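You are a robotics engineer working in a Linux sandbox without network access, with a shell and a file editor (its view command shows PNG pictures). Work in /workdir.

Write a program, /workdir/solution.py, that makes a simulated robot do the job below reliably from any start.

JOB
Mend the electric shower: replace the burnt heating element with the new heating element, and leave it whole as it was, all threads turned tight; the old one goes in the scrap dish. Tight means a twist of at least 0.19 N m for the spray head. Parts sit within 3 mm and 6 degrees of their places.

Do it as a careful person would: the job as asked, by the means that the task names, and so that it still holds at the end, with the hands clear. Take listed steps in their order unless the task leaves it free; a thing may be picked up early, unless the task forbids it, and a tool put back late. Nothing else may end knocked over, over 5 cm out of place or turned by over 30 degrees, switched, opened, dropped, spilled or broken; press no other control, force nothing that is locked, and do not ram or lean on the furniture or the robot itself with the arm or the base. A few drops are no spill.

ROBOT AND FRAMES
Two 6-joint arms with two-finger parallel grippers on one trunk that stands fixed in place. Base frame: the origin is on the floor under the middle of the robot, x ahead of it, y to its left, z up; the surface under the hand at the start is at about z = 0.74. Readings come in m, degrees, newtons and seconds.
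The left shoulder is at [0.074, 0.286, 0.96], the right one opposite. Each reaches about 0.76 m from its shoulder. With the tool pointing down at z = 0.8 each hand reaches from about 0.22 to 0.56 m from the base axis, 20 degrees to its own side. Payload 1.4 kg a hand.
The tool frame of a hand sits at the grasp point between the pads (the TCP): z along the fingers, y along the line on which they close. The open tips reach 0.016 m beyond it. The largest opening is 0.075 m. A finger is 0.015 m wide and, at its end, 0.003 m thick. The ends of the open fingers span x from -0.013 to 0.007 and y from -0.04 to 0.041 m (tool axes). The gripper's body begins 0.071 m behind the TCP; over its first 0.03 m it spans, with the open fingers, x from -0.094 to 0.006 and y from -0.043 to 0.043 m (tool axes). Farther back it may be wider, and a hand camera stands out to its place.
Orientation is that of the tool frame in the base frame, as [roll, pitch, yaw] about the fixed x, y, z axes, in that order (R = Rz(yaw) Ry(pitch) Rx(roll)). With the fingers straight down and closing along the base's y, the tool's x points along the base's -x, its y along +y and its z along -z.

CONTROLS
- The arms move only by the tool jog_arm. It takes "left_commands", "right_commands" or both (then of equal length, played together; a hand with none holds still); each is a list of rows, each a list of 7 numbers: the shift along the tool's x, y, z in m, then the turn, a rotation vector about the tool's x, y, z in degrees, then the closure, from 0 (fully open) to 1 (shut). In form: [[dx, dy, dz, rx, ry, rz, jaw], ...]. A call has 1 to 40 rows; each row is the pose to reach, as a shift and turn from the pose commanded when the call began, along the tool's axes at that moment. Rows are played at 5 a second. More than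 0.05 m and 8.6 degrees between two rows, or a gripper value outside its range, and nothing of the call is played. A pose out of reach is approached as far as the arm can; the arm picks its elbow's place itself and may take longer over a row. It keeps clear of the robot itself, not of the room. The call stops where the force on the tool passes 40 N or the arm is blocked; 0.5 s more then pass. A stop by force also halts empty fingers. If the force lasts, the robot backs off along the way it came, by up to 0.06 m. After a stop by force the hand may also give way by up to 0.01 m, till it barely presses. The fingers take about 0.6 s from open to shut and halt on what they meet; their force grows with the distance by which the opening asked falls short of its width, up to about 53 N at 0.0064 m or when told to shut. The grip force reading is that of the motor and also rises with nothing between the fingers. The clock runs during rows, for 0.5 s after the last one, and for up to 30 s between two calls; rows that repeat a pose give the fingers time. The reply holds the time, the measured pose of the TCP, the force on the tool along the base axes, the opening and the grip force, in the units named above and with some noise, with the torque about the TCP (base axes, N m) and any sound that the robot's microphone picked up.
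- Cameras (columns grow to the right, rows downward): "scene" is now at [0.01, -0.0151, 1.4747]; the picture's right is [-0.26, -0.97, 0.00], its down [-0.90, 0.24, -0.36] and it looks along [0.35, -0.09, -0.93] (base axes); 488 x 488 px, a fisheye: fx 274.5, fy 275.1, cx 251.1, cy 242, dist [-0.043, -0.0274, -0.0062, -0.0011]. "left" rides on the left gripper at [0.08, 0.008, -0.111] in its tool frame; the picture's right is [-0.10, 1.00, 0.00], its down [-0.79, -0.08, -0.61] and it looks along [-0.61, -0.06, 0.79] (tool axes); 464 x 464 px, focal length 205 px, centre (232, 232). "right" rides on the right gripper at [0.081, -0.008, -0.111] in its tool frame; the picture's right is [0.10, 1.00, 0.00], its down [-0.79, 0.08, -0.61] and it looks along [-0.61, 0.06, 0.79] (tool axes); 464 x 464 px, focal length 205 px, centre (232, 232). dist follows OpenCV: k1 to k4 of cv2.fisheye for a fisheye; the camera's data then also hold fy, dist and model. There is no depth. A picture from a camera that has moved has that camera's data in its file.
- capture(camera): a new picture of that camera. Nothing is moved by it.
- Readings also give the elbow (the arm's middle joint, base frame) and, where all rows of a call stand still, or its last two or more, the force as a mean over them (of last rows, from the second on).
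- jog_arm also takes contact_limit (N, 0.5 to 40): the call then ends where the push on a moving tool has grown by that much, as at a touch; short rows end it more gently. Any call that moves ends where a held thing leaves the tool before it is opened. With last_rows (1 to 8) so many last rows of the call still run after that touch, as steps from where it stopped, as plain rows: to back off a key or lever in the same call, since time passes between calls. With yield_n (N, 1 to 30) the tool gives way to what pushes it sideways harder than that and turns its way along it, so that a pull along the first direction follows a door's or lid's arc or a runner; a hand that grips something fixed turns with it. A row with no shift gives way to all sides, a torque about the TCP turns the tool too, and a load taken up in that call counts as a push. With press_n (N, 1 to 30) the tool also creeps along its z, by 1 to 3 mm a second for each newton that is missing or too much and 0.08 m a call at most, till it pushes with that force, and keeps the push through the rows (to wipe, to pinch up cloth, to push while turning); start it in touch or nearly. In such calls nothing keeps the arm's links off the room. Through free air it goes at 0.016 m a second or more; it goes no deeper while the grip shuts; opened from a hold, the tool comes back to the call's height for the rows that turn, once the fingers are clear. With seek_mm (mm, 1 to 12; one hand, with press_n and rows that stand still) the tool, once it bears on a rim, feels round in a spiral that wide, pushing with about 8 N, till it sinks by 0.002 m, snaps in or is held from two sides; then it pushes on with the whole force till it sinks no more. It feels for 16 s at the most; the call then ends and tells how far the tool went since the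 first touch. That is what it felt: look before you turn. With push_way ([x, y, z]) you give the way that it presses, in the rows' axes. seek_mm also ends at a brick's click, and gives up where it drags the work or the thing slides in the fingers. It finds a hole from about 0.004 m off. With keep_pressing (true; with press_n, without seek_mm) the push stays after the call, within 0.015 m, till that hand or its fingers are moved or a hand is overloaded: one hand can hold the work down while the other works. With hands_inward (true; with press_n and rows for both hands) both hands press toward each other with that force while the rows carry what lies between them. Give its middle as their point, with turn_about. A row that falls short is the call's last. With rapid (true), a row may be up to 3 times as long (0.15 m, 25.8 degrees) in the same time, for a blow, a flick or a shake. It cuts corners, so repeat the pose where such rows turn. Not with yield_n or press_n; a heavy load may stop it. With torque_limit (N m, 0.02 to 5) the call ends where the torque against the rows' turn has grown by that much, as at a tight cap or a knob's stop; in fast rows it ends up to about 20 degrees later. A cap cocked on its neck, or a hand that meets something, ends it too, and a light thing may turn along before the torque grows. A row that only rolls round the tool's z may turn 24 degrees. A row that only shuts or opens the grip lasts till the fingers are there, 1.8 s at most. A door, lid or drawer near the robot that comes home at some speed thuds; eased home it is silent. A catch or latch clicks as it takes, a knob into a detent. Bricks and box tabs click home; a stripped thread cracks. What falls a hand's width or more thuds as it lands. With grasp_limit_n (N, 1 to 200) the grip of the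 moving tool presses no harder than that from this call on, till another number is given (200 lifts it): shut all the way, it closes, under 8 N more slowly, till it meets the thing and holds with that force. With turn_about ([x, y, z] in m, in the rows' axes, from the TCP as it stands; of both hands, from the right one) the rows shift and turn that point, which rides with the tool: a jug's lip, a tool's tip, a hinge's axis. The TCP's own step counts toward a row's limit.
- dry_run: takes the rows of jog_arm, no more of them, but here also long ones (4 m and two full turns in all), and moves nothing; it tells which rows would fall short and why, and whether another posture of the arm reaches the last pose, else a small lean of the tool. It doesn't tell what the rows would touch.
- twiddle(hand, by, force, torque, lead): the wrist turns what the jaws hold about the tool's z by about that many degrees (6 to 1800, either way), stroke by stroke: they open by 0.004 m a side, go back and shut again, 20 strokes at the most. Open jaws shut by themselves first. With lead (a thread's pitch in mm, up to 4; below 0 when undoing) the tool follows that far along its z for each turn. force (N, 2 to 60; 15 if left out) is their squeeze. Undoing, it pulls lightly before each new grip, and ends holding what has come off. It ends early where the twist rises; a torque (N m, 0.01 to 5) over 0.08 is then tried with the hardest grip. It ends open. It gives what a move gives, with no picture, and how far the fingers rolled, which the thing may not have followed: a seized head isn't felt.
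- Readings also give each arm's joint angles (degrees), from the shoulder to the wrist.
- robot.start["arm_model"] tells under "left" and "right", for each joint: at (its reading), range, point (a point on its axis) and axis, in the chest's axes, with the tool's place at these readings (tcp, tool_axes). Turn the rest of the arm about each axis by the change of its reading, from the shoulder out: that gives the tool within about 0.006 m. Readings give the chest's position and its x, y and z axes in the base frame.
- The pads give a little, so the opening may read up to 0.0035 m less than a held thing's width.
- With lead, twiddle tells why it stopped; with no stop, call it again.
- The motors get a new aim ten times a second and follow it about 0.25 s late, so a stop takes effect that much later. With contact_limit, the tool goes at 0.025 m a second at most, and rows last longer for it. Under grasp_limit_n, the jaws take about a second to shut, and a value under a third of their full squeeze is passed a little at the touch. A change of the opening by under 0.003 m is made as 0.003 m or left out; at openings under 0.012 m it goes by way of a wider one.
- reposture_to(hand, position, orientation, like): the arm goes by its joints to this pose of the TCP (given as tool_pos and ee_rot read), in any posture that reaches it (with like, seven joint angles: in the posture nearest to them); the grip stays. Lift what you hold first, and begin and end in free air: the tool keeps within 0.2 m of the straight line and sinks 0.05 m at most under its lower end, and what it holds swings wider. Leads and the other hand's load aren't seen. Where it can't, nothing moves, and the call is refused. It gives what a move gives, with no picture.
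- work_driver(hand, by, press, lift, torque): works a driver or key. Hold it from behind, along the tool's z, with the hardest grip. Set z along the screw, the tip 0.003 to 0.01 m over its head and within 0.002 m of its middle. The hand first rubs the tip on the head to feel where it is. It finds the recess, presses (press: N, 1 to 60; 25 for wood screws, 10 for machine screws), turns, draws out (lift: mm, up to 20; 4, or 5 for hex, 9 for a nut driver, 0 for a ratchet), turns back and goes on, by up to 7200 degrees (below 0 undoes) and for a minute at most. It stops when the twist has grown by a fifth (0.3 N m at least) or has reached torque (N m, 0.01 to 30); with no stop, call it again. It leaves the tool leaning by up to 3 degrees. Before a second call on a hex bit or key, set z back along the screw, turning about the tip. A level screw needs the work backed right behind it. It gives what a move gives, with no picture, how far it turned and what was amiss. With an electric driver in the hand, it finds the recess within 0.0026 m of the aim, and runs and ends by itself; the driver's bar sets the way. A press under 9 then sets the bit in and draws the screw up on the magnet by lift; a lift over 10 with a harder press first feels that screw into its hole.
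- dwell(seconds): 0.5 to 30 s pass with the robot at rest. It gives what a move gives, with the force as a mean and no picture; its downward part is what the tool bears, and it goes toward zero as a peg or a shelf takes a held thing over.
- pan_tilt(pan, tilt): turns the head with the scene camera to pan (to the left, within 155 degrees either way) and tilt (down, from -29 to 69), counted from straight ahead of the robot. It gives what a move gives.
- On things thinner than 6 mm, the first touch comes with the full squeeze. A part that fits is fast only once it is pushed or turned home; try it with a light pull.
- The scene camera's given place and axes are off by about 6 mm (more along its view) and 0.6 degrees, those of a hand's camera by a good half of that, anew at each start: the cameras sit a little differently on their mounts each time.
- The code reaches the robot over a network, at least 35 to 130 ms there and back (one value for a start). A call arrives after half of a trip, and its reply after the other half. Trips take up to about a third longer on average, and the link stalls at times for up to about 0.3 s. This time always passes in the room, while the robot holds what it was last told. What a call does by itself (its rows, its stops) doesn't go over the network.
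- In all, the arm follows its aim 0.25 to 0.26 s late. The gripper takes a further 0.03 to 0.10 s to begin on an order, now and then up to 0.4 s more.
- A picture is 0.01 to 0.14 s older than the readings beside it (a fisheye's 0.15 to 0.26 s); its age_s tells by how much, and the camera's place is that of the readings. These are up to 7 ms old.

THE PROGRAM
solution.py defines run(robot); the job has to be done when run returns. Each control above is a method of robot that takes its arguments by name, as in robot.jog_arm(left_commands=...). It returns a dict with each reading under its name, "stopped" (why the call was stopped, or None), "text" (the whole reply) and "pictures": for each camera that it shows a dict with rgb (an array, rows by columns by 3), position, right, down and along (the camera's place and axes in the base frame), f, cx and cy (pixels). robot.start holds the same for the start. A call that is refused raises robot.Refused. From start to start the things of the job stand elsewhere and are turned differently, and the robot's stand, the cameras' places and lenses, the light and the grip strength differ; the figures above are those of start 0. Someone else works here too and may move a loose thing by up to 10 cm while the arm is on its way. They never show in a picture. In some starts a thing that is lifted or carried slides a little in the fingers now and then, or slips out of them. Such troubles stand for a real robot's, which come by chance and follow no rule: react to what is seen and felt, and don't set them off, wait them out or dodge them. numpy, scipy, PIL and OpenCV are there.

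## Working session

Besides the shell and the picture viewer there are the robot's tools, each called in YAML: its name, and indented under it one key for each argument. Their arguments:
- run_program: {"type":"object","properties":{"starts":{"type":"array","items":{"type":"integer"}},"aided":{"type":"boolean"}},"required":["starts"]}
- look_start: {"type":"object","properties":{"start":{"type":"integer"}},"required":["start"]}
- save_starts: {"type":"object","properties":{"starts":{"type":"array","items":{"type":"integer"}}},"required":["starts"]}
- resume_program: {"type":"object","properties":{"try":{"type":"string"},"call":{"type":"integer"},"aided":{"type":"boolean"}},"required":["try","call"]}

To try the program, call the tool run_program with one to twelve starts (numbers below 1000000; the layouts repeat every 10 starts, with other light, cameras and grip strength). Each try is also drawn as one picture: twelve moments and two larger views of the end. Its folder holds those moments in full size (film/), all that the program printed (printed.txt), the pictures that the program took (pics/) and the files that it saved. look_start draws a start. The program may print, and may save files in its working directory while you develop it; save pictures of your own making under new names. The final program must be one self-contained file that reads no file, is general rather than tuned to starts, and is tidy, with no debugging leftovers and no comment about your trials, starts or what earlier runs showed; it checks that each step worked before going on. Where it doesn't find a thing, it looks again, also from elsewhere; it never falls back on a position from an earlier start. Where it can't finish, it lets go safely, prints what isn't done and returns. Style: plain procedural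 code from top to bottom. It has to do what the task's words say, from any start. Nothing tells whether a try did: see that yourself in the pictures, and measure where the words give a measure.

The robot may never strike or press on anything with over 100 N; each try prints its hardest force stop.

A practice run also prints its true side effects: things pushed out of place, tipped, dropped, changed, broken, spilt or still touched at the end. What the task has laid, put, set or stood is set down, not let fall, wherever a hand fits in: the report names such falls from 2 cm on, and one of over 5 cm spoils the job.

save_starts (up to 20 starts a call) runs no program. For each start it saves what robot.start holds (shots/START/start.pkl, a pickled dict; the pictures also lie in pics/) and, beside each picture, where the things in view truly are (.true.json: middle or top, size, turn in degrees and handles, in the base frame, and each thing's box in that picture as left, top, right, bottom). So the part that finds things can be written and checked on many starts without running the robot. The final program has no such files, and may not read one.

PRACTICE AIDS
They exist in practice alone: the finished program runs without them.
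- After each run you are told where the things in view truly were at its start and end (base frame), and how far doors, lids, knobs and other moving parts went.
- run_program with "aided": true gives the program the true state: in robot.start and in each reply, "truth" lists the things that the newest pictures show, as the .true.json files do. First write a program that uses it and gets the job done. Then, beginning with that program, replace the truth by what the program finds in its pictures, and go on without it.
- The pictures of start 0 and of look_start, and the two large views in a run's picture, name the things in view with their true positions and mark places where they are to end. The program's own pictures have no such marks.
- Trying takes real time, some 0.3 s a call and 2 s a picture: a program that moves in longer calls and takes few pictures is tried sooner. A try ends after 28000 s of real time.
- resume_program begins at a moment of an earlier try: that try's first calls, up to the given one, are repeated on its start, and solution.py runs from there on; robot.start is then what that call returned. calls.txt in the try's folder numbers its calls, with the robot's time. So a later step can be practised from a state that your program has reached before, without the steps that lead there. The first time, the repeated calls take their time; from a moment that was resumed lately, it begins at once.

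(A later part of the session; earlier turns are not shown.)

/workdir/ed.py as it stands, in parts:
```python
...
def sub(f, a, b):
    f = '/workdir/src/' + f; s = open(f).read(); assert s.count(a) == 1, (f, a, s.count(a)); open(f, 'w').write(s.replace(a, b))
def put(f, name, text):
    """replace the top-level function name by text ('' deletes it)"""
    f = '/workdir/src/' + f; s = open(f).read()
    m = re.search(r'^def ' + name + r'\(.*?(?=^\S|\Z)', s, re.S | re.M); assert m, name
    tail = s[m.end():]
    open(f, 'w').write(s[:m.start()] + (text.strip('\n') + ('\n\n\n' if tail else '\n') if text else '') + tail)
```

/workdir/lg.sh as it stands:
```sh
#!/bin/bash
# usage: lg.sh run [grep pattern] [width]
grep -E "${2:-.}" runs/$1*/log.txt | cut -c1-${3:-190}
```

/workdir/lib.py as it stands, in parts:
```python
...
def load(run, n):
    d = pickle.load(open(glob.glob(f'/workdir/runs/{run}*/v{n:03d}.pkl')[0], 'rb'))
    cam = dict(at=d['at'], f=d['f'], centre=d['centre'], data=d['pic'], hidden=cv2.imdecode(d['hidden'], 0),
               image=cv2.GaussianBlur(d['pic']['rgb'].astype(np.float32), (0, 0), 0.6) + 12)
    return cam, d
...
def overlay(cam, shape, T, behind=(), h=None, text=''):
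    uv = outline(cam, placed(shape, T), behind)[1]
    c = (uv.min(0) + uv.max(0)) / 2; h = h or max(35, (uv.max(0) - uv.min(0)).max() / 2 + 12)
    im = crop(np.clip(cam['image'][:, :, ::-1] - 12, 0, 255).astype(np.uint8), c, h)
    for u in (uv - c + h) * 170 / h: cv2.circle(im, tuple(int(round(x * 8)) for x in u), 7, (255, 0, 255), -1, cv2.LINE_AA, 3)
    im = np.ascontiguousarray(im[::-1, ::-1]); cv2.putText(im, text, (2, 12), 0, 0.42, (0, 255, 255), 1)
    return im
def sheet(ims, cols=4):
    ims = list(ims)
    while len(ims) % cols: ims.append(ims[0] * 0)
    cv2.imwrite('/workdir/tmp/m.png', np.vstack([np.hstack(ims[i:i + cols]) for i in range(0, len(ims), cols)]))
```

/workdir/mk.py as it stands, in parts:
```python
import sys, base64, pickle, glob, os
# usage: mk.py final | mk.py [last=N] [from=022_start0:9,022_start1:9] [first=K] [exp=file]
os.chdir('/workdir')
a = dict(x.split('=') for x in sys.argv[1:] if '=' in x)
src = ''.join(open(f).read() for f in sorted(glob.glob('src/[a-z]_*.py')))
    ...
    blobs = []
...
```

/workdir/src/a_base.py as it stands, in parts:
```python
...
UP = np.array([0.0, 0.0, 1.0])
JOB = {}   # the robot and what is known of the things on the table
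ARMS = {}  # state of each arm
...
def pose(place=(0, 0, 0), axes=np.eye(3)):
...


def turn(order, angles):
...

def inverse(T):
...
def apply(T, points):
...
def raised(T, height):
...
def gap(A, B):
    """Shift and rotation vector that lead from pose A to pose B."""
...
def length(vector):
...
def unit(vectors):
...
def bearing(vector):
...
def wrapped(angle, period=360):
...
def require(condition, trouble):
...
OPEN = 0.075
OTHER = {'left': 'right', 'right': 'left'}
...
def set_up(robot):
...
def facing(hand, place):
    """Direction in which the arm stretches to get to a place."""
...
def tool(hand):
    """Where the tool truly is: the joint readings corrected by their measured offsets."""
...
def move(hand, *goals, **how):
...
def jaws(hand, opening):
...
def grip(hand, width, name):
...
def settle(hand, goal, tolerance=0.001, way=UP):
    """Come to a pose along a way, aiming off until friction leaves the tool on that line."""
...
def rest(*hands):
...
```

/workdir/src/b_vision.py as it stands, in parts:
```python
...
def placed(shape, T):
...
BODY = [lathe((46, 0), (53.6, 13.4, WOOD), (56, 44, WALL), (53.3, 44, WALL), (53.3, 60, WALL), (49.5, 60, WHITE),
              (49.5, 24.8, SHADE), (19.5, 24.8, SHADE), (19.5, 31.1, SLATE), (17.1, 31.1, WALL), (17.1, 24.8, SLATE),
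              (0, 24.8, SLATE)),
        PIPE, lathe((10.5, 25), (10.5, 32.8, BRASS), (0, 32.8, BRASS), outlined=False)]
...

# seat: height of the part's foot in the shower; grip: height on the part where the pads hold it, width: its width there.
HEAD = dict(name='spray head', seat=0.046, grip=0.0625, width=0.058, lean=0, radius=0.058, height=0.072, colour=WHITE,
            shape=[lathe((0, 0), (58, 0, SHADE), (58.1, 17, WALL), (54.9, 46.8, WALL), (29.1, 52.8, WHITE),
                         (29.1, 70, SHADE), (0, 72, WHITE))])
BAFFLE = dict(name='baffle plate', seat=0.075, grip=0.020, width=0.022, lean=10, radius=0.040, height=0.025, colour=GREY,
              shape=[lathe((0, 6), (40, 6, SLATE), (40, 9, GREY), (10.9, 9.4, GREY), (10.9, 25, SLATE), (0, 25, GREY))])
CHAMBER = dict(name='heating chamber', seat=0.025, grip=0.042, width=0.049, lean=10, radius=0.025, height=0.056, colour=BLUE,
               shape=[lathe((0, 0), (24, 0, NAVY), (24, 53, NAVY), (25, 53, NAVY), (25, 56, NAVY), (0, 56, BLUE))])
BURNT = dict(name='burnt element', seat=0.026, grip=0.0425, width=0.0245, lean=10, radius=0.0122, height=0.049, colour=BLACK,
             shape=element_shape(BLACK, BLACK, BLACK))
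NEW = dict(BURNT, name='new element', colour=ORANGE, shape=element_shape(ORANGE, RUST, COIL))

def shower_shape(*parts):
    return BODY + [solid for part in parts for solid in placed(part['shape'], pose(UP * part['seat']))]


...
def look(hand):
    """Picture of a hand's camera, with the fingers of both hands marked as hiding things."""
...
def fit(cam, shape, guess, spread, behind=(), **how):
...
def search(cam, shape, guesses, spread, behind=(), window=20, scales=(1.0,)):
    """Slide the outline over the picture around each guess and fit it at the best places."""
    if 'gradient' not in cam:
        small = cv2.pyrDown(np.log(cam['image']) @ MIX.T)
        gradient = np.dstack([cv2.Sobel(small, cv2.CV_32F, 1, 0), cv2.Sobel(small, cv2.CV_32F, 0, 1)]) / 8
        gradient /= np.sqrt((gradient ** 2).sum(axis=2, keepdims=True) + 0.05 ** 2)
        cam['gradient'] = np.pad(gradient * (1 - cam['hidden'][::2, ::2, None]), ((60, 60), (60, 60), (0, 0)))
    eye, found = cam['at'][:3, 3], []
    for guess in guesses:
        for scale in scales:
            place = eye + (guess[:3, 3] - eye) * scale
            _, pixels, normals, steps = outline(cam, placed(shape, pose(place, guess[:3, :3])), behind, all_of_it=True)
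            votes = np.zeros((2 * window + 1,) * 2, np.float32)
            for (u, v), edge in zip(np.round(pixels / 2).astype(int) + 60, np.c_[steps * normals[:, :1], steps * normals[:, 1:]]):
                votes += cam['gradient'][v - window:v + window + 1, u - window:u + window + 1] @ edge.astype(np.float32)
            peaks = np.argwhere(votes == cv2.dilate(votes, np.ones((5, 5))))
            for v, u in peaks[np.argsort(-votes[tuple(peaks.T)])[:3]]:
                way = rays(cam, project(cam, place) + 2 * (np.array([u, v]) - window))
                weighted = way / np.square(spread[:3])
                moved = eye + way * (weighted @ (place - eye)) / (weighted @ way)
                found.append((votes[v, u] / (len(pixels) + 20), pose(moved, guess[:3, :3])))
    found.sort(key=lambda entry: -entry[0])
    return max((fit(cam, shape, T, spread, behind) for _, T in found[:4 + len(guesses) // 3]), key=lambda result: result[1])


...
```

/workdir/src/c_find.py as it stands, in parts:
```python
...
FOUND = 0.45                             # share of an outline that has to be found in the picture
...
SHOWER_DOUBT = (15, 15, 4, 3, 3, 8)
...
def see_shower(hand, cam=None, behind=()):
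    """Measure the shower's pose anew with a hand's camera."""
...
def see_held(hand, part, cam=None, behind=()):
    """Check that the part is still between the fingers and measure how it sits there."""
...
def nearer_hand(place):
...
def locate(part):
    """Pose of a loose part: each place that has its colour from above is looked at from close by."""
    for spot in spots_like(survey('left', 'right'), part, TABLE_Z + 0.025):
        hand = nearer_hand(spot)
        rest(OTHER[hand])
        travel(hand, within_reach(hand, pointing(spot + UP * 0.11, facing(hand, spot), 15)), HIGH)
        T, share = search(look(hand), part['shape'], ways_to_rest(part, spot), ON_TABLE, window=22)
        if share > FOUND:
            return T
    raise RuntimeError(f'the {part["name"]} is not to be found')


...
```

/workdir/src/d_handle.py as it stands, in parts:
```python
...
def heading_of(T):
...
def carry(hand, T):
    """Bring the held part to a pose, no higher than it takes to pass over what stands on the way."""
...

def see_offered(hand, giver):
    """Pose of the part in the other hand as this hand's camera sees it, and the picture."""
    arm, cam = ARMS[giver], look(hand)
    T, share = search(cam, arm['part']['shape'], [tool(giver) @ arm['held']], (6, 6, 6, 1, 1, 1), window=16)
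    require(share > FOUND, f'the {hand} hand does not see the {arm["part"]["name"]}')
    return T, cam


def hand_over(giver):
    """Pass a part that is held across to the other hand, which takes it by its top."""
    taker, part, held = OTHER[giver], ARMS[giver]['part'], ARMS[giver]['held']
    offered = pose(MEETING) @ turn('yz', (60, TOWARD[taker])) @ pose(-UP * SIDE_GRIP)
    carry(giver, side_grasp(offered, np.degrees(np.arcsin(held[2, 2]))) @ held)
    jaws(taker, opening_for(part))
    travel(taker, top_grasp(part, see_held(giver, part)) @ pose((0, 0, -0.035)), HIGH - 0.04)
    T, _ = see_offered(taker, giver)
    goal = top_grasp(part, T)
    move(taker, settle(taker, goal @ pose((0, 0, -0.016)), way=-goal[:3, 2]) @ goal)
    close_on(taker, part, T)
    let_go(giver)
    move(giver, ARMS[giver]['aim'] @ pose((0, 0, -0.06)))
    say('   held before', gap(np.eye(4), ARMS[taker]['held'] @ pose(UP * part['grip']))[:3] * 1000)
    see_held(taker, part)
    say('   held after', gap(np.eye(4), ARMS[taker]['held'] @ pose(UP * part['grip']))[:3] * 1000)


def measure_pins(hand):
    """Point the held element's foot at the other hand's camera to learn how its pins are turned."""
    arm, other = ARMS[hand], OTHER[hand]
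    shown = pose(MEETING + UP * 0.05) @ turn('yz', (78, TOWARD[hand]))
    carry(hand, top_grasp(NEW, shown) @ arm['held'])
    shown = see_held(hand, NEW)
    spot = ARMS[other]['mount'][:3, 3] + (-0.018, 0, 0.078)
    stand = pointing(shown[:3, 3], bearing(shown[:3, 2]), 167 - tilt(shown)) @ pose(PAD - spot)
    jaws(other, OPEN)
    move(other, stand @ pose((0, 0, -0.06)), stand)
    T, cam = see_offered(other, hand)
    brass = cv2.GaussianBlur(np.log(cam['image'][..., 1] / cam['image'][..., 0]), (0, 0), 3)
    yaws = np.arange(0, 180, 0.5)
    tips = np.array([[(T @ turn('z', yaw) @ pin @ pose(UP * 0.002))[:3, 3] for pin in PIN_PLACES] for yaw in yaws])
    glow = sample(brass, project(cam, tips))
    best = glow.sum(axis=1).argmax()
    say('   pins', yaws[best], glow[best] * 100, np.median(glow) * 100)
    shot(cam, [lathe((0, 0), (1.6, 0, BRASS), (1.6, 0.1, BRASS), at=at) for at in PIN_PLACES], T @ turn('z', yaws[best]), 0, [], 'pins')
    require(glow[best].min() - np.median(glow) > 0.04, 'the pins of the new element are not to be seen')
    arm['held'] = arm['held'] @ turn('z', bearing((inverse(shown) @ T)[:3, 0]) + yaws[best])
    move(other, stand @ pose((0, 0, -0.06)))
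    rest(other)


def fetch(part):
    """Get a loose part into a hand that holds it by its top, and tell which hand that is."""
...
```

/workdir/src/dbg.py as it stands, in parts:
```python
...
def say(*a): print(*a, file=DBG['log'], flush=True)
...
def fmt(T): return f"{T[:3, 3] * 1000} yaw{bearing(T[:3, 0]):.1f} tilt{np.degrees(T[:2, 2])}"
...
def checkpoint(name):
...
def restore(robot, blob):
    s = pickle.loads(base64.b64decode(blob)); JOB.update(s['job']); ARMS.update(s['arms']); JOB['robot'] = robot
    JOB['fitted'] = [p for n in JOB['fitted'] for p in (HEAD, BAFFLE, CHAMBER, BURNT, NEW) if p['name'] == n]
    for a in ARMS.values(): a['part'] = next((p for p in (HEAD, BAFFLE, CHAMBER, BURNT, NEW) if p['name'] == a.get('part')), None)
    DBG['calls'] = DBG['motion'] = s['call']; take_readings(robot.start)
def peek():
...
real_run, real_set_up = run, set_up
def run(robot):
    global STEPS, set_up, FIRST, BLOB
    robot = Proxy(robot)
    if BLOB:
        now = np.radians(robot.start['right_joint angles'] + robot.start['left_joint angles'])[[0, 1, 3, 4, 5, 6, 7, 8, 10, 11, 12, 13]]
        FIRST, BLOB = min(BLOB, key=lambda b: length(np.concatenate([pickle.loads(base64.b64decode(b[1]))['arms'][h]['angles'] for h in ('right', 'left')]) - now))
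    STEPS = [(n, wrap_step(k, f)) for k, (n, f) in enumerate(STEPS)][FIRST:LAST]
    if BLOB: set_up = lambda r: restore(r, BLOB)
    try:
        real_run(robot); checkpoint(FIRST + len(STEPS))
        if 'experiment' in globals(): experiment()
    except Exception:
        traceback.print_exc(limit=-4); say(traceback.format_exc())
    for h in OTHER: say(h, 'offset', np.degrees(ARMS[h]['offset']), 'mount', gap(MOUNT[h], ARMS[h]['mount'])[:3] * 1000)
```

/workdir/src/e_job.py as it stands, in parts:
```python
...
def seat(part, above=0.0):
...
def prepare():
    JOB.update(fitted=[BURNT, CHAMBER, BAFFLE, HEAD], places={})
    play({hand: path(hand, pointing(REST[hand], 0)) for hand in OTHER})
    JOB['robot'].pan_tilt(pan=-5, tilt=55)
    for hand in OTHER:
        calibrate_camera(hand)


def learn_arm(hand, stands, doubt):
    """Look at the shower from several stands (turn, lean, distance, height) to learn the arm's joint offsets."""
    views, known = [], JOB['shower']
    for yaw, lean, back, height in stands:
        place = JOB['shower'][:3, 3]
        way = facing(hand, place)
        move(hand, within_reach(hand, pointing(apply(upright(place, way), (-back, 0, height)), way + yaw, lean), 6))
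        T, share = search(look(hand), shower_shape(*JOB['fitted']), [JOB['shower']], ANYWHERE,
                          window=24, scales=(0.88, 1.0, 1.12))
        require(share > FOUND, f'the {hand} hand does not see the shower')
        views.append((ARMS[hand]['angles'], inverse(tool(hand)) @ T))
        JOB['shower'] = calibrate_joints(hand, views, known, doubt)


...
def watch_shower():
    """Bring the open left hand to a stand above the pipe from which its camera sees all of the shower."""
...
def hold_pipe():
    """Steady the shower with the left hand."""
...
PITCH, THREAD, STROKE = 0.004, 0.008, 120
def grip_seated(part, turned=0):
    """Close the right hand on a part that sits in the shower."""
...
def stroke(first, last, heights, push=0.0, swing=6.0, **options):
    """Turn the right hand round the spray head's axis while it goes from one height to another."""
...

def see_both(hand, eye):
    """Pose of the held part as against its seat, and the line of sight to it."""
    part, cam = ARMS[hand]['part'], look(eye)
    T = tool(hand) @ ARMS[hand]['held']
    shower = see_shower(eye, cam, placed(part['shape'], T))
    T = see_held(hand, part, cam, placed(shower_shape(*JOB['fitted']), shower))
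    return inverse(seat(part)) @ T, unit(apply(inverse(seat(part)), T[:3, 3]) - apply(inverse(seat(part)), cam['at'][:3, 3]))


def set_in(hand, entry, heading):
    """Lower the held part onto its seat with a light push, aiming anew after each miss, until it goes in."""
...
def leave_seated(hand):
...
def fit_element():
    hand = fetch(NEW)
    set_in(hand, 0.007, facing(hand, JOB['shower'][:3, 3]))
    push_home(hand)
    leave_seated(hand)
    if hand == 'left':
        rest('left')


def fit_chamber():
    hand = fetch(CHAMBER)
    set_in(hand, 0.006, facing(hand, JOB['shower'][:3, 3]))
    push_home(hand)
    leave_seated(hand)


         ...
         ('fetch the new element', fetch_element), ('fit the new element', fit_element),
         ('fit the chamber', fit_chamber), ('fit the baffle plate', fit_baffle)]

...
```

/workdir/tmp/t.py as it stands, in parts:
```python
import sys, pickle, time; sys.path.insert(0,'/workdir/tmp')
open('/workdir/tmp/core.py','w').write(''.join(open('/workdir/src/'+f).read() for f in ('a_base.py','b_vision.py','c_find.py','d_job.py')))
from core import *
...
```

```bash
cd /workdir && cat > tmp/e1.py <<'EOF'
from ed import *
sub('b_vision.py', '''# seat: height of the part's foot in the shower; grip: height on the part where the pads hold it, width: its width there.
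HEAD = dict(name='spray head', seat=0.046, grip''', '''# seat: height of the part's foot in the shower; entry: how much higher it rests when it misses the seat;
# grip: height on the part where the pads hold it; width: its width there.
HEAD = dict(name='spray head', seat=0.046, entry=0.014, grip''')
sub('b_vision.py', "seat=0.075, grip", "seat=0.075, entry=0.006, grip")
sub('b_vision.py', "seat=0.025, grip", "seat=0.025, entry=0.006, grip")
sub('b_vision.py', "seat=0.026, grip", "seat=0.026, entry=0.007, grip")
put('b_vision.py', 'shower_shape', '''def shower_shape():
    """The shower with the parts that are in it now."""
    return BODY + [solid for part in JOB['fitted']
                   for solid in placed(part['shape'], pose(UP * (part['seat'] + JOB['loose'] * (part is HEAD))))]
''')
import re
for f in ('c_find.py', 'e_job.py'):
    s = open('src/' + f).read().replace("shower_shape(*JOB['fitted'])", "shower_shape()"); open('src/' + f, 'w').write(s)
sub('e_job.py', "places={})", "loose=0.0, places={})")
sub('dbg.py', "JOB['robot'] = robot\n", "JOB['robot'] = robot; JOB.setdefault('loose', 0.0)\n")
put('d_handle.py', 'see_offered', '''def see_offered(hand, giver, cam, behind=()):
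    """Pose of the part in the other hand as this hand's camera sees it."""
    arm = ARMS[giver]
    T, share = search(cam, arm['part']['shape'], [tool(giver) @ arm['held']], (8, 8, 8, 1.5, 1.5, 1), behind,
                      window=16, scales=(0.85, 1.0, 1.15, 1.3))
    require(share > FOUND, f'the {hand} hand does not see the {arm["part"]["name"]}')
    return T
''')
sub('d_handle.py', "T, _ = see_offered(taker, giver)", "T = see_offered(taker, giver, look(taker))")
sub('d_handle.py', "    T, cam = see_offered(other, hand)\n", "    cam = look(other)\n    T = see_offered(other, hand, cam)\n")
put('e_job.py', 'see_both', '''def see_both(hand, eye):
    """Pose of the held part as against its seat, and the line of sight to it."""
    part, cam = ARMS[hand]['part'], look(eye)
    behind = placed(shower_shape(), JOB['shower'])
    T = see_held(hand, part, cam, behind) if eye == hand else see_offered(eye, hand, cam, behind)
    see_shower(eye, cam, placed(part['shape'], T))
    T = inverse(seat(part)) @ T
    return T, unit(T[:3, 3] - apply(inverse(seat(part)), cam['at'][:3, 3]))
''')
put('e_job.py', 'set_in', '''def set_in(hand, eye):
    """Lower the held part onto its seat with a light push, aiming anew after each miss, until it sinks in."""
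    arm = ARMS[hand]
    part, entry = arm['part'], arm['part']['entry']
    yaw = wrapped(facing(hand, JOB['shower'][:3, 3]) - heading_of(seat(part) @ inverse(arm['held'])))
    spin = turn('z', 180 * round(yaw / 180) if part is NEW else yaw)
    carry(hand, seat(part, entry + 0.01) @ spin)
    T, _ = see_both(hand, eye)
    goal = seat(part, entry) @ spin @ inverse(seat(part) @ T) @ tool(hand)
    goal = settle(hand, raised(goal, 0.005), 0.0007) @ goal
    rim = entry - 0.003
    for attempt in range(12):
        move(hand, raised(goal, 0.008), raised(goal, 0.002), step=0.004)
        move(hand, raised(goal, -0.006), push=-3 * UP, step=0.004)
        T, sight = see_both(hand, eye)
        say('   set_in', part['name'], attempt, fmt(T @ inverse(spin)), 'sight', sight * 100)
        if T[2, 3] < rim - 0.003:
            return
        rim = max(rim, T[2, 3])
        miss = T[:3, 3] + sight * (entry - T[2, 3]) / sight[2] - UP * entry
        say('   miss', miss * 1000)
        miss += 0.0003 * attempt * (attempt > 2) * apply(turn('z', 137 * attempt), (1, 0, 0))
        goal = pose(-0.7 * seat(part)[:3, :3] @ miss) @ goal
    raise RuntimeError(f'the {part["name"]} does not go into its seat')
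''')
sub('e_job.py', "set_in(hand, 0.007, facing(hand, JOB['shower'][:3, 3]))", "set_in(hand, hand)")
s = open('src/e_job.py').read().replace("set_in(hand, 0.006, facing(hand, JOB['shower'][:3, 3]))", "set_in(hand, hand)"); open('src/e_job.py', 'w').write(s)
sub('e_job.py', "STEPS = [", '''def put_on_head():
    hand = fetch(HEAD)
    watch_shower()
    see_shower('left')
    set_in(hand, 'left')
    JOB['loose'] = THREAD
    leave_seated(hand)


STEPS = [''')
sub('e_job.py', "('fit the baffle plate', fit_baffle)]", "('fit the baffle plate', fit_baffle),\n         ('put on the spray head', put_on_head)]")
put('e_job.py', 'run', '''def run(robot):
    set_up(robot)
    for name, step in STEPS:
        for attempt in range(2):
            try:
                step()
                break
            except RuntimeError as trouble:
                print(name, trouble)
                if attempt or 'not where it was' not in str(trouble):
                    raise
''')
sub('c_find.py', '''        hand = nearer_hand(spot)
        rest(OTHER[hand])
''', '''        if length(spot[:2] - JOB['shower'][:2, 3]) < 0.05:
            continue
        hand = nearer_hand(spot)
        rest(OTHER[hand])
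''')
EOF
python3 tmp/e1.py; cat ed.py; cat > tmp/x1.py <<'EOF'
def experiment():
    hold_pipe()
    first, last = STROKE / 2, -STROKE / 2
    grip_seated(HEAD, first)
    height = THREAD
    for count in range(5):
        lower = max(0, height - PITCH * STROKE / 360)
        stroke(first, last, (height, lower), push=-2, torque_limit=0.3)
        height = lower
        jaws('right', OPEN)
        stroke(last, first, (height, height), swing=7.0)
        grip('right', HEAD['width'], HEAD['name'])
        peek()
    JOB['loose'] = height
    checkpoint('x')
EOF
python3 mk.py from=026_start1:13 exp=tmp/x1.py
```

```text
import re
def sub(f, a, b):
    f = '/workdir/src/' + f; s = open(f).read(); assert s.count(a) == 1, (f, a, s.count(a)); open(f, 'w').write(s.replace(a, b))
def put(f, name, text):
    """replace the top-level function name by text ('' deletes it)"""
    f = '/workdir/src/' + f; s = open(f).read()
    m = re.search(r'^def ' + name + r'\(.*?(?=^\S|\Z)', s, re.S | re.M); assert m, name
    tail = s[m.end():]
    open(f, 'w').write(s[:m.start()] + (text.strip('\n') + ('\n\n\n' if tail else '\n') if text else '') + tail)
resume 026_start1 call 278
```

resume_program:
  try: "026_start1"
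  call: 278
  aided: true

```text
start 1: the program ran to its end; ended at 410 s after 21 calls; force stops 0; side effects: wj spray is still touched; picture: runs/027_start1/film.png
truly, at the start (base frame, m): electric shower middle [0.499, -0.131, 0.77], turned -97.0 degrees; new heating element middle [0.526, -0.285, 0.752], turned -91.0 degrees; spray head middle [0.497, -0.148, 0.822], turned -97.0 degrees; scrap dish top [0.508, 0.172, 0.744], turned -88.0 degrees; card holder middle [0.457, -0.311, 0.747], turned -88.0 degrees; scrap dish middle [0.508, 0.172, 0.752], turned -88.0 degrees
truly, at the end (base frame, m): electric shower middle [0.377, -0.021, 0.77], turned -63.0 degrees; heating chamber middle [0.385, -0.037, 0.793], turned -49.0 degrees; spray head middle [0.386, -0.04, 0.841], turned -18.0 degrees; burnt heating element middle [0.516, 0.181, 0.757], turned -45.0 degrees; scrap dish top [0.508, 0.172, 0.744], turned -88.0 degrees; scrap dish middle [0.508, 0.172, 0.752], turned -88.0 degrees; leaflet middle [0.805, -0.145, 0.873], turned -96.0 degrees
put on the spray head the spray head is not where it was
put on the spray head the left hand does not see the shower where it was
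Traceback (most recent call last):
  File "solution.py", line 1177, in set_in
    T, _ = see_both(hand, eye)
           ~~~~~~~~^^^^^^^^^^^
  File "solution.py", line 1165, in see_both
    see_shower(eye, cam, placed(part['shape'], T))
    ~~~~~~~~~~^^^^^^^^^^^^^^^^^^^^^^^^^^^^^^^^^^^^
  File "solution.py", line 623, in see_shower
    require(share > FOUND, f'the {hand} hand does not see the shower where it was')
    ~~~~~~~^^^^^^^^^^^^^^^^^^^^^^^^^^^^^^^^^^^^^^^^^^^^^^^^^^^^^^^^^^^^^^^^^^^^^^^^
  File "solution.py", line 79, in require
    raise RuntimeError(trouble)
RuntimeError: the left hand does not see the shower where it was
```

```bash
cd /workdir && ./lg.sh 027 "^v" 150; python3 vs.py 027 all
```

```text
v1 fetch/pick_up/see_loose share 0.07 [ 280.6 -222.5  740.4] yaw163.1 tilt[-0.2 -0. ]
v2 fetch/pick_up/locate share 0.63 [ 288.7 -175.   738.9] yaw-0.0 tilt[-0.3 -0.1]
v3 fetch/pick_up/see_loose share 0.65 [ 286.8 -174.9  739.9] yaw0.1 tilt[-0.  -0.1]
v4 fetch/pick_up/see_held share 0.55 [ 282.9 -176.8  770.8] yaw0.3 tilt[ 0.2 -0.1]
v5 put_on_head/see_shower share 0.63 [368.4 -39.9 734.1] yaw116.7 tilt[ 0.1 -0.4]
v6 set_in/see_both/see_offered share 0.60 [370.4 -43.9 799.3] yaw11.3 tilt[0.7 0.4]
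v7 set_in/see_both/see_shower share 0.38 [373.7 -45.4 736.3] yaw117.5 tilt[-1.6 -0.6]
```

View /workdir/tmp/m.png

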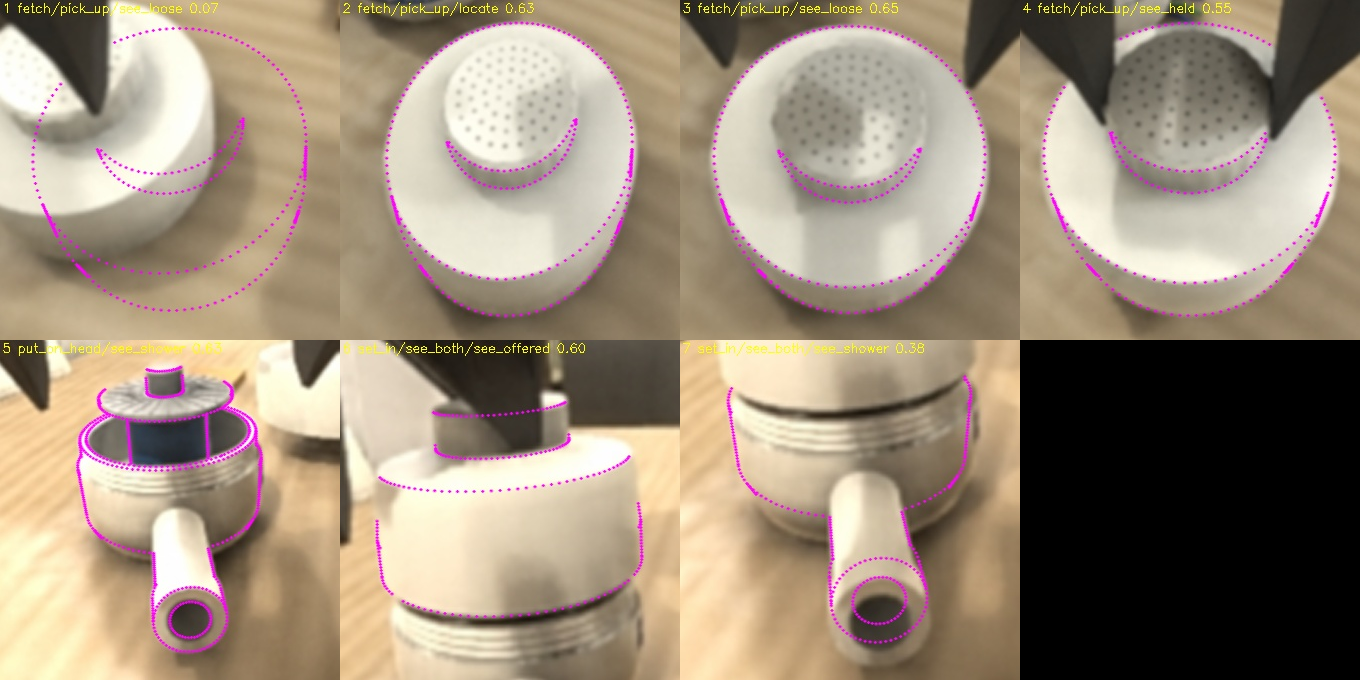

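```bash
cd /workdir && cat > tmp/t1.py <<'EOF'
from lib import *
cam5, d5 = load('027', 5); cam, d = load('027', 7); _, d6 = load('027', 6)
def f(T): return f"{T[:3, 3] * 1000} yaw{bearing(T[:3, 0]):.1f} tilt{np.degrees(T[:2, 2])}"
print(gap(cam5['at'], cam['at']) * 1000)
ims = [overlay(cam, d['shape'], d5['T'], d['behind'], text='prev')]
for reaches in ((4, 3, 3, 2, 2, 1.5, 1, 1), (2, 2, 1.5, 1, 1), (1,)):
    T, s = fit(cam, d['shape'], d5['T'], SHOWER_DOUBT, d['behind'], reaches=reaches); print(f(T), s)
    ims.append(overlay(cam, d['shape'], T, d['behind'], text=f'{s:.2f}'))
sheet(ims)
cv2.imwrite('tmp/a.png', np.hstack([c['data']['rgb'][::-1, ::-1, ::-1] for c in (cam5, cam)]))
EOF
PYTHONPATH=. python3 tmp/t1.py; python3 -c "
import cv2,numpy as np
a=cv2.imread('/workdir/tmp/m.png');b=cv2.imread('/workdir/tmp/a.png');b=cv2.resize(b,(1360,680));cv2.imwrite('/workdir/tmp/m.png',np.vstack([a,b]))"
```

```text
Traceback (most recent call last):
  File "/workdir/tmp/t1.py", line 1, in <module>
    from lib import *
  File "/workdir/lib.py", line 4, in <module>
    exec(''.join(open(f).read() for f in sorted(glob.glob('/workdir/src/[a-z]_*.py'))))
    ~~~~^^^^^^^^^^^^^^^^^^^^^^^^^^^^^^^^^^^^^^^^^^^^^^^^^^^^^^^^^^^^^^^^^^^^^^^^^^^^^^^
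  File "<string>", line 9, in <module>
ModuleNotFoundError: No module named 'cv2'
[ WARN:0@0.030] global loadsave.cpp:275 findDecoder imread_('/workdir/tmp/a.png'): can't open/read file: check file path/integrity
Traceback (most recent call last):
  File "<string>", line 3, in <module>
    a=cv2.imread('/workdir/tmp/m.png');b=cv2.imread('/workdir/tmp/a.png');b=cv2.resize(b,(1360,680));cv2.imwrite('/workdir/tmp/m.png',np.vstack([a,b]))
                                                                            ~~~~~~~~~~^^^^^^^^^^^^^^
cv2.error: OpenCV(4.12.0) /io/opencv/modules/imgproc/src/resize.cpp:4208: error: (-215:Assertion failed) !ssize.empty() in function 'resize'
```

View /workdir/tmp/m.png

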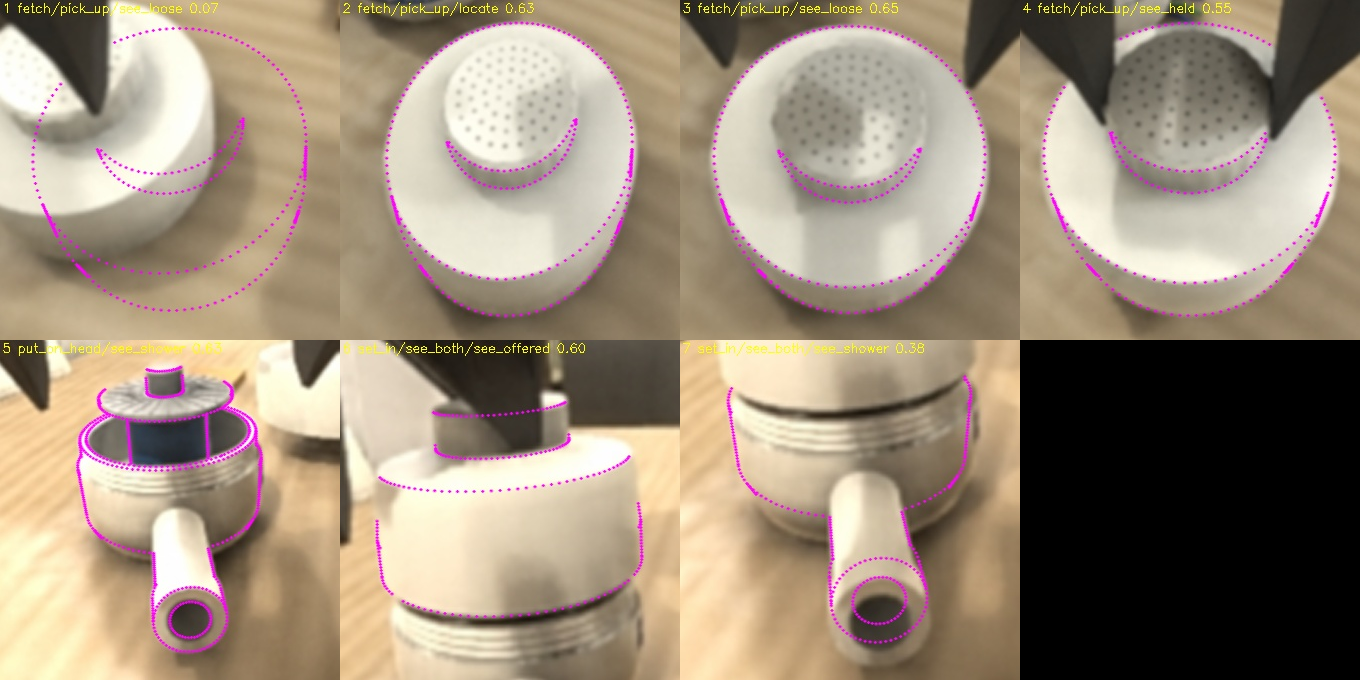

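```bash
cd /workdir && python3 - < tmp/t1.py; python3 -c "
import cv2,numpy as np
a=cv2.imread('/workdir/tmp/m.png');b=cv2.imread('/workdir/tmp/a.png');b=cv2.resize(b,(1360,680));cv2.imwrite('/workdir/tmp/m.png',np.vstack([a,b]))"
```

```text
[0.1 0.1 0.1 0.  0.  0. ]
[366.3 -36.2 730.6] yaw116.7 tilt[ 2.2 -2.3] 0.505707399688099
[369.3 -38.1 731.9] yaw117.1 tilt[-0.9 -2.2] 0.487824814757859
[369.9 -39.4 732.8] yaw117.0 tilt[-1.3 -1.7] 0.4187648167326113
```

View /workdir/tmp/m.png

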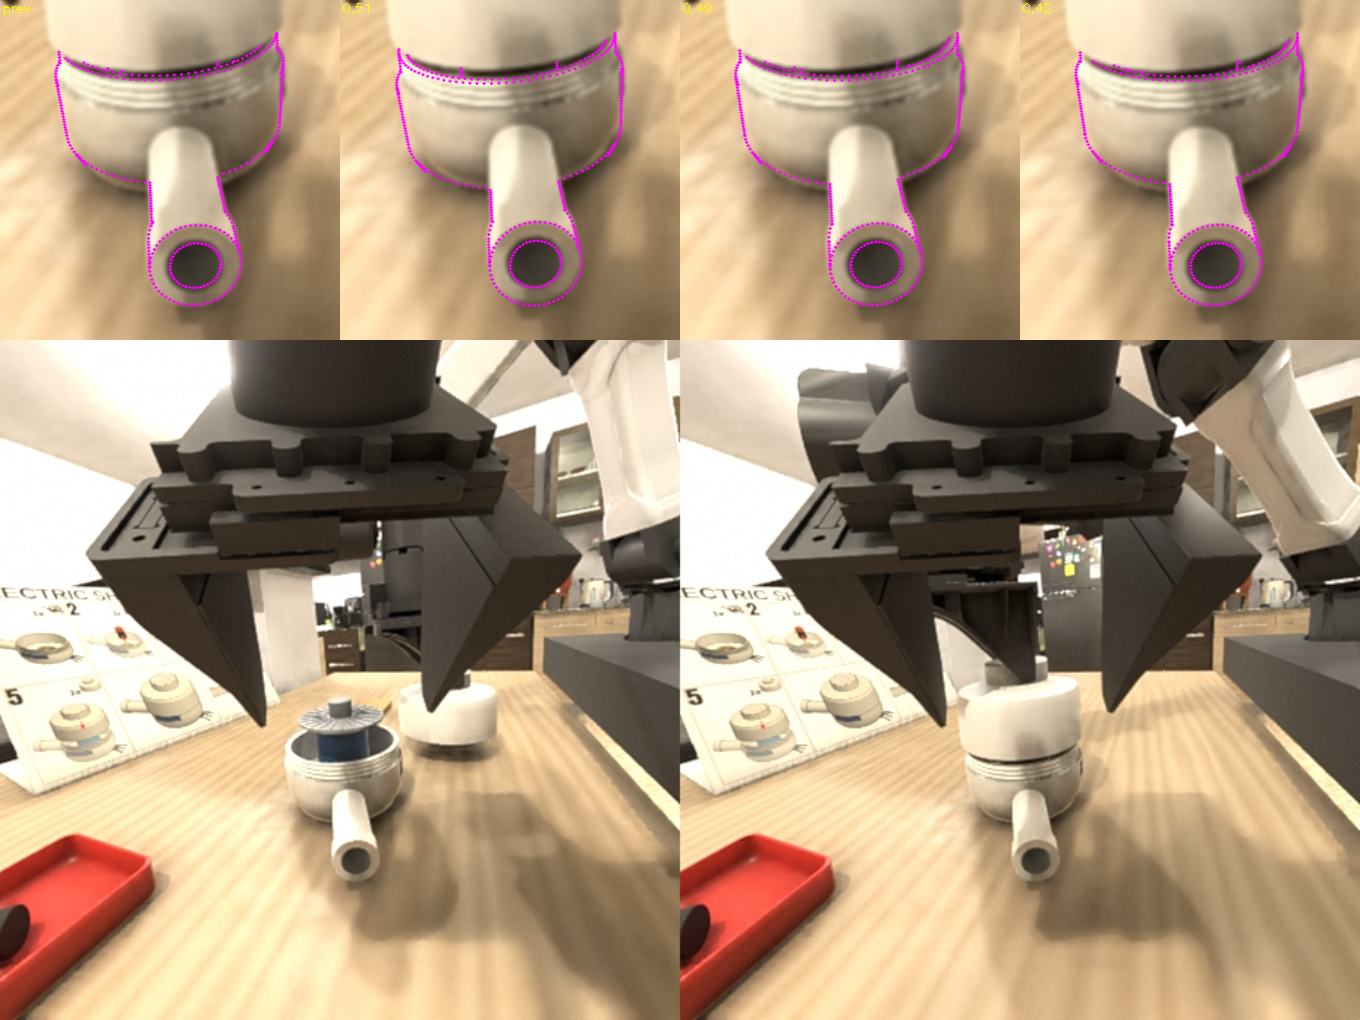

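```bash
cd /workdir && cat > tmp/e1.py <<'EOF'
from ed import *
put('e_job.py', 'see_both', '''def see_both(hand, eye):
    """Pose of the held part as against its seat, and the line of sight to it."""
    part, cam = ARMS[hand]['part'], look(eye)
    if eye == hand:
        see_shower(eye, cam, placed(part['shape'], tool(hand) @ ARMS[hand]['held']))
    behind = placed(shower_shape(), JOB['shower'])
    T = inverse(seat(part)) @ (see_held(hand, part, cam, behind) if eye == hand else see_offered(eye, hand, cam, behind))
    return T, unit(T[:3, 3] - apply(inverse(seat(part)), cam['at'][:3, 3]))
''')
sub('b_vision.py', '''    return max((fit(cam, shape, T, spread, behind) for _, T in found[:4 + len(guesses) // 3]), key=lambda result: result[1])
''', '''    starts = guesses[:1] + [T for _, T in found[:4 + len(guesses) // 3]]
    return max((fit(cam, shape, T, spread, behind) for T in starts), key=lambda result: result[1])
''')
sub('e_job.py', "spin = turn('z', 180 * round(yaw / 180) if part is NEW else yaw)", "spin = turn('z', 180 * round(yaw / 180) if part is NEW else yaw * (abs(yaw) > 40))")
EOF
python3 - < tmp/e1.py; python3 mk.py from=026_start1:13 exp=tmp/x1.py
```

```text
resume 026_start1 call 278
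```

resume_program:
  try: "026_start1"
  call: 278
  aided: true

```text
start 1: the program ran to its end; ended at 442 s after 48 calls; force stops 0; side effects: wj shower is still touched; picture: runs/028_start1/film.png
truly, at the start (base frame, m): electric shower middle [0.499, -0.131, 0.77], turned -97.0 degrees; new heating element middle [0.526, -0.285, 0.752], turned -91.0 degrees; spray head middle [0.497, -0.148, 0.822], turned -97.0 degrees; scrap dish top [0.508, 0.172, 0.744], turned -88.0 degrees; card holder middle [0.457, -0.311, 0.747], turned -88.0 degrees; scrap dish middle [0.508, 0.172, 0.752], turned -88.0 degrees
truly, at the end (base frame, m): electric shower middle [0.378, -0.024, 0.77], turned -64.0 degrees; spray head middle [0.386, -0.04, 0.83], turned -16.0 degrees; burnt heating element middle [0.516, 0.181, 0.757], turned -45.0 degrees; scrap dish top [0.508, 0.172, 0.744], turned -88.0 degrees; scrap dish middle [0.508, 0.172, 0.752], turned -88.0 degrees; leaflet middle [0.805, -0.145, 0.873], turned -96.0 degrees
put on the spray head the spray head is not where it was
Traceback (most recent call last):
  File "solution.py", line 237, in travel
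    move(hand, *stations, goal, step=0.035)
    ~~~~^^^^^^^^^^^^^^^^^^^^^^^^^^^^^^^^^^^
  File "solution.py", line 214, in move
    play({hand: path(hand, *goals, **how)})
    ~~~~^^^^^^^^^^^^^^^^^^^^^^^^^^^^^^^^^^^
  File "solution.py", line 208, in play
    require(options, f'a move was stopped: {stopped}')
    ~~~~~~~^^^^^^^^^^^^^^^^^^^^^^^^^^^^^^^^^^^^^^^^^^^
  File "solution.py", line 79, in require
    raise RuntimeError(trouble)
RuntimeError: a move was stopped: out of reach
```

```bash
cd /workdir && ./lg.sh 028 "." 330 | tail -42 | cut -c1-330; python3 vs.py 028 -8
```

```text
   miss [-0.6  0.3  0. ]
  #312 t426 put_on_head/set_in r n8 p[383.  -29.6 877.3] lag[-1.3  0.3 -2. ][-0.1  0.8  0.2] F[-0.1, 0.2, -0.3] T[0.0, 0.0, 0.01] w0.0571 
  #313 t427 put_on_head/set_in r n4 p[383.2 -29.1 870.9] lag[-0.4  1.5  7.4][0.4 0.  0.1] F[0.3, 2.0, 4.6] T[-0.08, -0.14, -0.02] w0.0571 
v10 set_in/see_both/see_offered share 0.58 [367.3 -42.2 790.8] yaw12.0 tilt[2.7 0.1]
   set_in spray head 3 [-1.1  1.4 10.6] yaw0.3 tilt[-0.8 -2.7] sight [-92.3   3.9 -38.4]
  #315 t428 leave_seated/let_go/jaws r n1 p[382.6 -30.2 868.4] lag[-1.   0.4  4.9][0.4 0.2 0. ] F[-0.1, -0.4, 0.1] T[0.02, -0.03, 0.02] w0.0749 
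  #316 t430 put_on_head/leave_seated r n3 p[383.  -29.6 913.4] lag[-0.8  0.7 -3. ][-0.1  0.6  0.1] F[-2.9, -2.8, -1.4] T[0.02, 0.0, 0.01] w0.0749 
v11 put_on_head/leave_seated/see_shower share 0.56 [368.6 -40.4 742.2] yaw116.2 tilt[-0.1 -0.2]
== 14 call 316 t=429.7 electric  [0.378, -0.024, 0.77] y-64.0 t0 [0.74, 0.8] | baffle pl [0.386, -0.041, 0.828] y-50.0 t0 [0.815, 0.84] | spray hea [0.386, -0.04, 0.83] y-16.0 t0 [0.794, 0.866] | burnt hea [0.516, 0.181, 0.757] y-45.0 t90 [0.743, 0.771] | scrap dis [0.508, 0.172, 0.752] y-88.0 t0 [0.74, 0.765] | card hold [0.457
  #318 t432 hold_pipe/watch_shower/jaws l n1 p[317.2  93.  879.6] lag[0.5 1.1 2.3][0.1 0.1 0.5] F[-0.4, 0.4, -0.8] T[0.01, 0.01, 0.0] w0.0749 
  #319 t433 hold_pipe/watch_shower/travel l n3 p[319.   91.3 878.5] lag[1.2 0.9 2.2][0.1 0.  0.4] F[0.6, 0.0, 0.1] T[0.03, 0.02, -0.02] w0.0749 
v12 experiment/hold_pipe/see_shower share 0.53 [368.  -40.9 735.9] yaw115.3 tilt[ 0.3 -0.2]
  #321 t435 experiment/hold_pipe/jaws l n1 p[319.3  91.3 878.5] lag[1.5 0.9 2.2][ 0.2 -0.1  0.2] F[-0.4, 0.2, -0.5] T[0.03, -0.01, 0.07] w0.055 
  #322 t437 experiment/hold_pipe/settle l n7 p[343.4  46.9 778. ] lag[1.2 0.3 1.8][ 0.1 -0.1 -0.1] F[0.6, -0.3, 0.6] T[0.01, 0.01, 0.0] w0.055 
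  #323 t438 experiment/hold_pipe l n1 p[342.6  46.2 768.1] lag[ 1.1 -0.2  1. ][-0.  -0.3 -0.1] F[0.8, 0.6, 1.0] T[0.03, 0.03, 0.0] w0.055 
  #324 t439 hold_pipe/grip/jaws l n1 p[341.6  46.3 767.7] lag[ 0.1 -0.1  0.6][ 0.  -0.1  0.1] F[-0.5, 0.6, 2.4] T[0.03, 0.07, 0.0] w0.0264 
  #325 t440 experiment/grip_seated/jaws r n1 p[383.3 -29.2 913.6] lag[-0.5  1.1 -2.8][0.  0.5 0.1] F[-0.2, -0.7, -0.3] T[0.01, 0.01, 0.07] w0.0749 
  #326 t442 experiment/grip_seated/travel r n9 p[382.8 -30.3 905.3] lag[ 0.2 -1.   8.2][  1.4   0.9 -15.2] F[0.9, 0.6, -0.1] T[-0.04, 0.04, -0.01] w0.0749 right hand out of reach, approached as far as the arm can: row 6 (row 6: the arm would meet the other arm; short by 0.001 m and 4.0 degrees)
Traceback (most recent call last):
  File "solution.py", line 1347, in run
    if 'experiment' in globals(): experiment()
                                  ~~~~~~~~~~^^
  File "solution.py", line 1355, in experiment
    grip_seated(HEAD, first)
    ~~~~~~~~~~~^^^^^^^^^^^^^
  File "solution.py", line 1030, in grip_seated
    travel('right', raised(grasp(part, seat(part), crosswise() + turned), 0.04), HIGH - 0.02)
    ~~~~~~^^^^^^^^^^^^^^^^^^^^^^^^^^^^^^^^^^^^^^^^^^^^^^^^^^^^^^^^^^^^^^^^^^^^^^^^^^^^^^^^^^^
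  File "solution.py", line 237, in travel
    move(hand, *stations, goal, step=0.035)
    ~~~~^^^^^^^^^^^^^^^^^^^^^^^^^^^^^^^^^^^
  File "solution.py", line 214, in move
    play({hand: path(hand, *goals, **how)})
    ~~~~^^^^^^^^^^^^^^^^^^^^^^^^^^^^^^^^^^^
  File "solution.py", line 208, in play
    require(options, f'a move was stopped: {stopped}')
    ~~~~~~~^^^^^^^^^^^^^^^^^^^^^^^^^^^^^^^^^^^^^^^^^^^
  File "solution.py", line 79, in require
    raise RuntimeError(trouble)
RuntimeError: a move was stopped: out of reach
left offset [ 2.  -1.2  1.6  0.1  1.   1. ] mount [-4.6  1.6  5.2]
right offset [-0.2 -0.2  1.4  3.1 -0.1  1.2] mount [-4.2 -0.7 -0. ]
```

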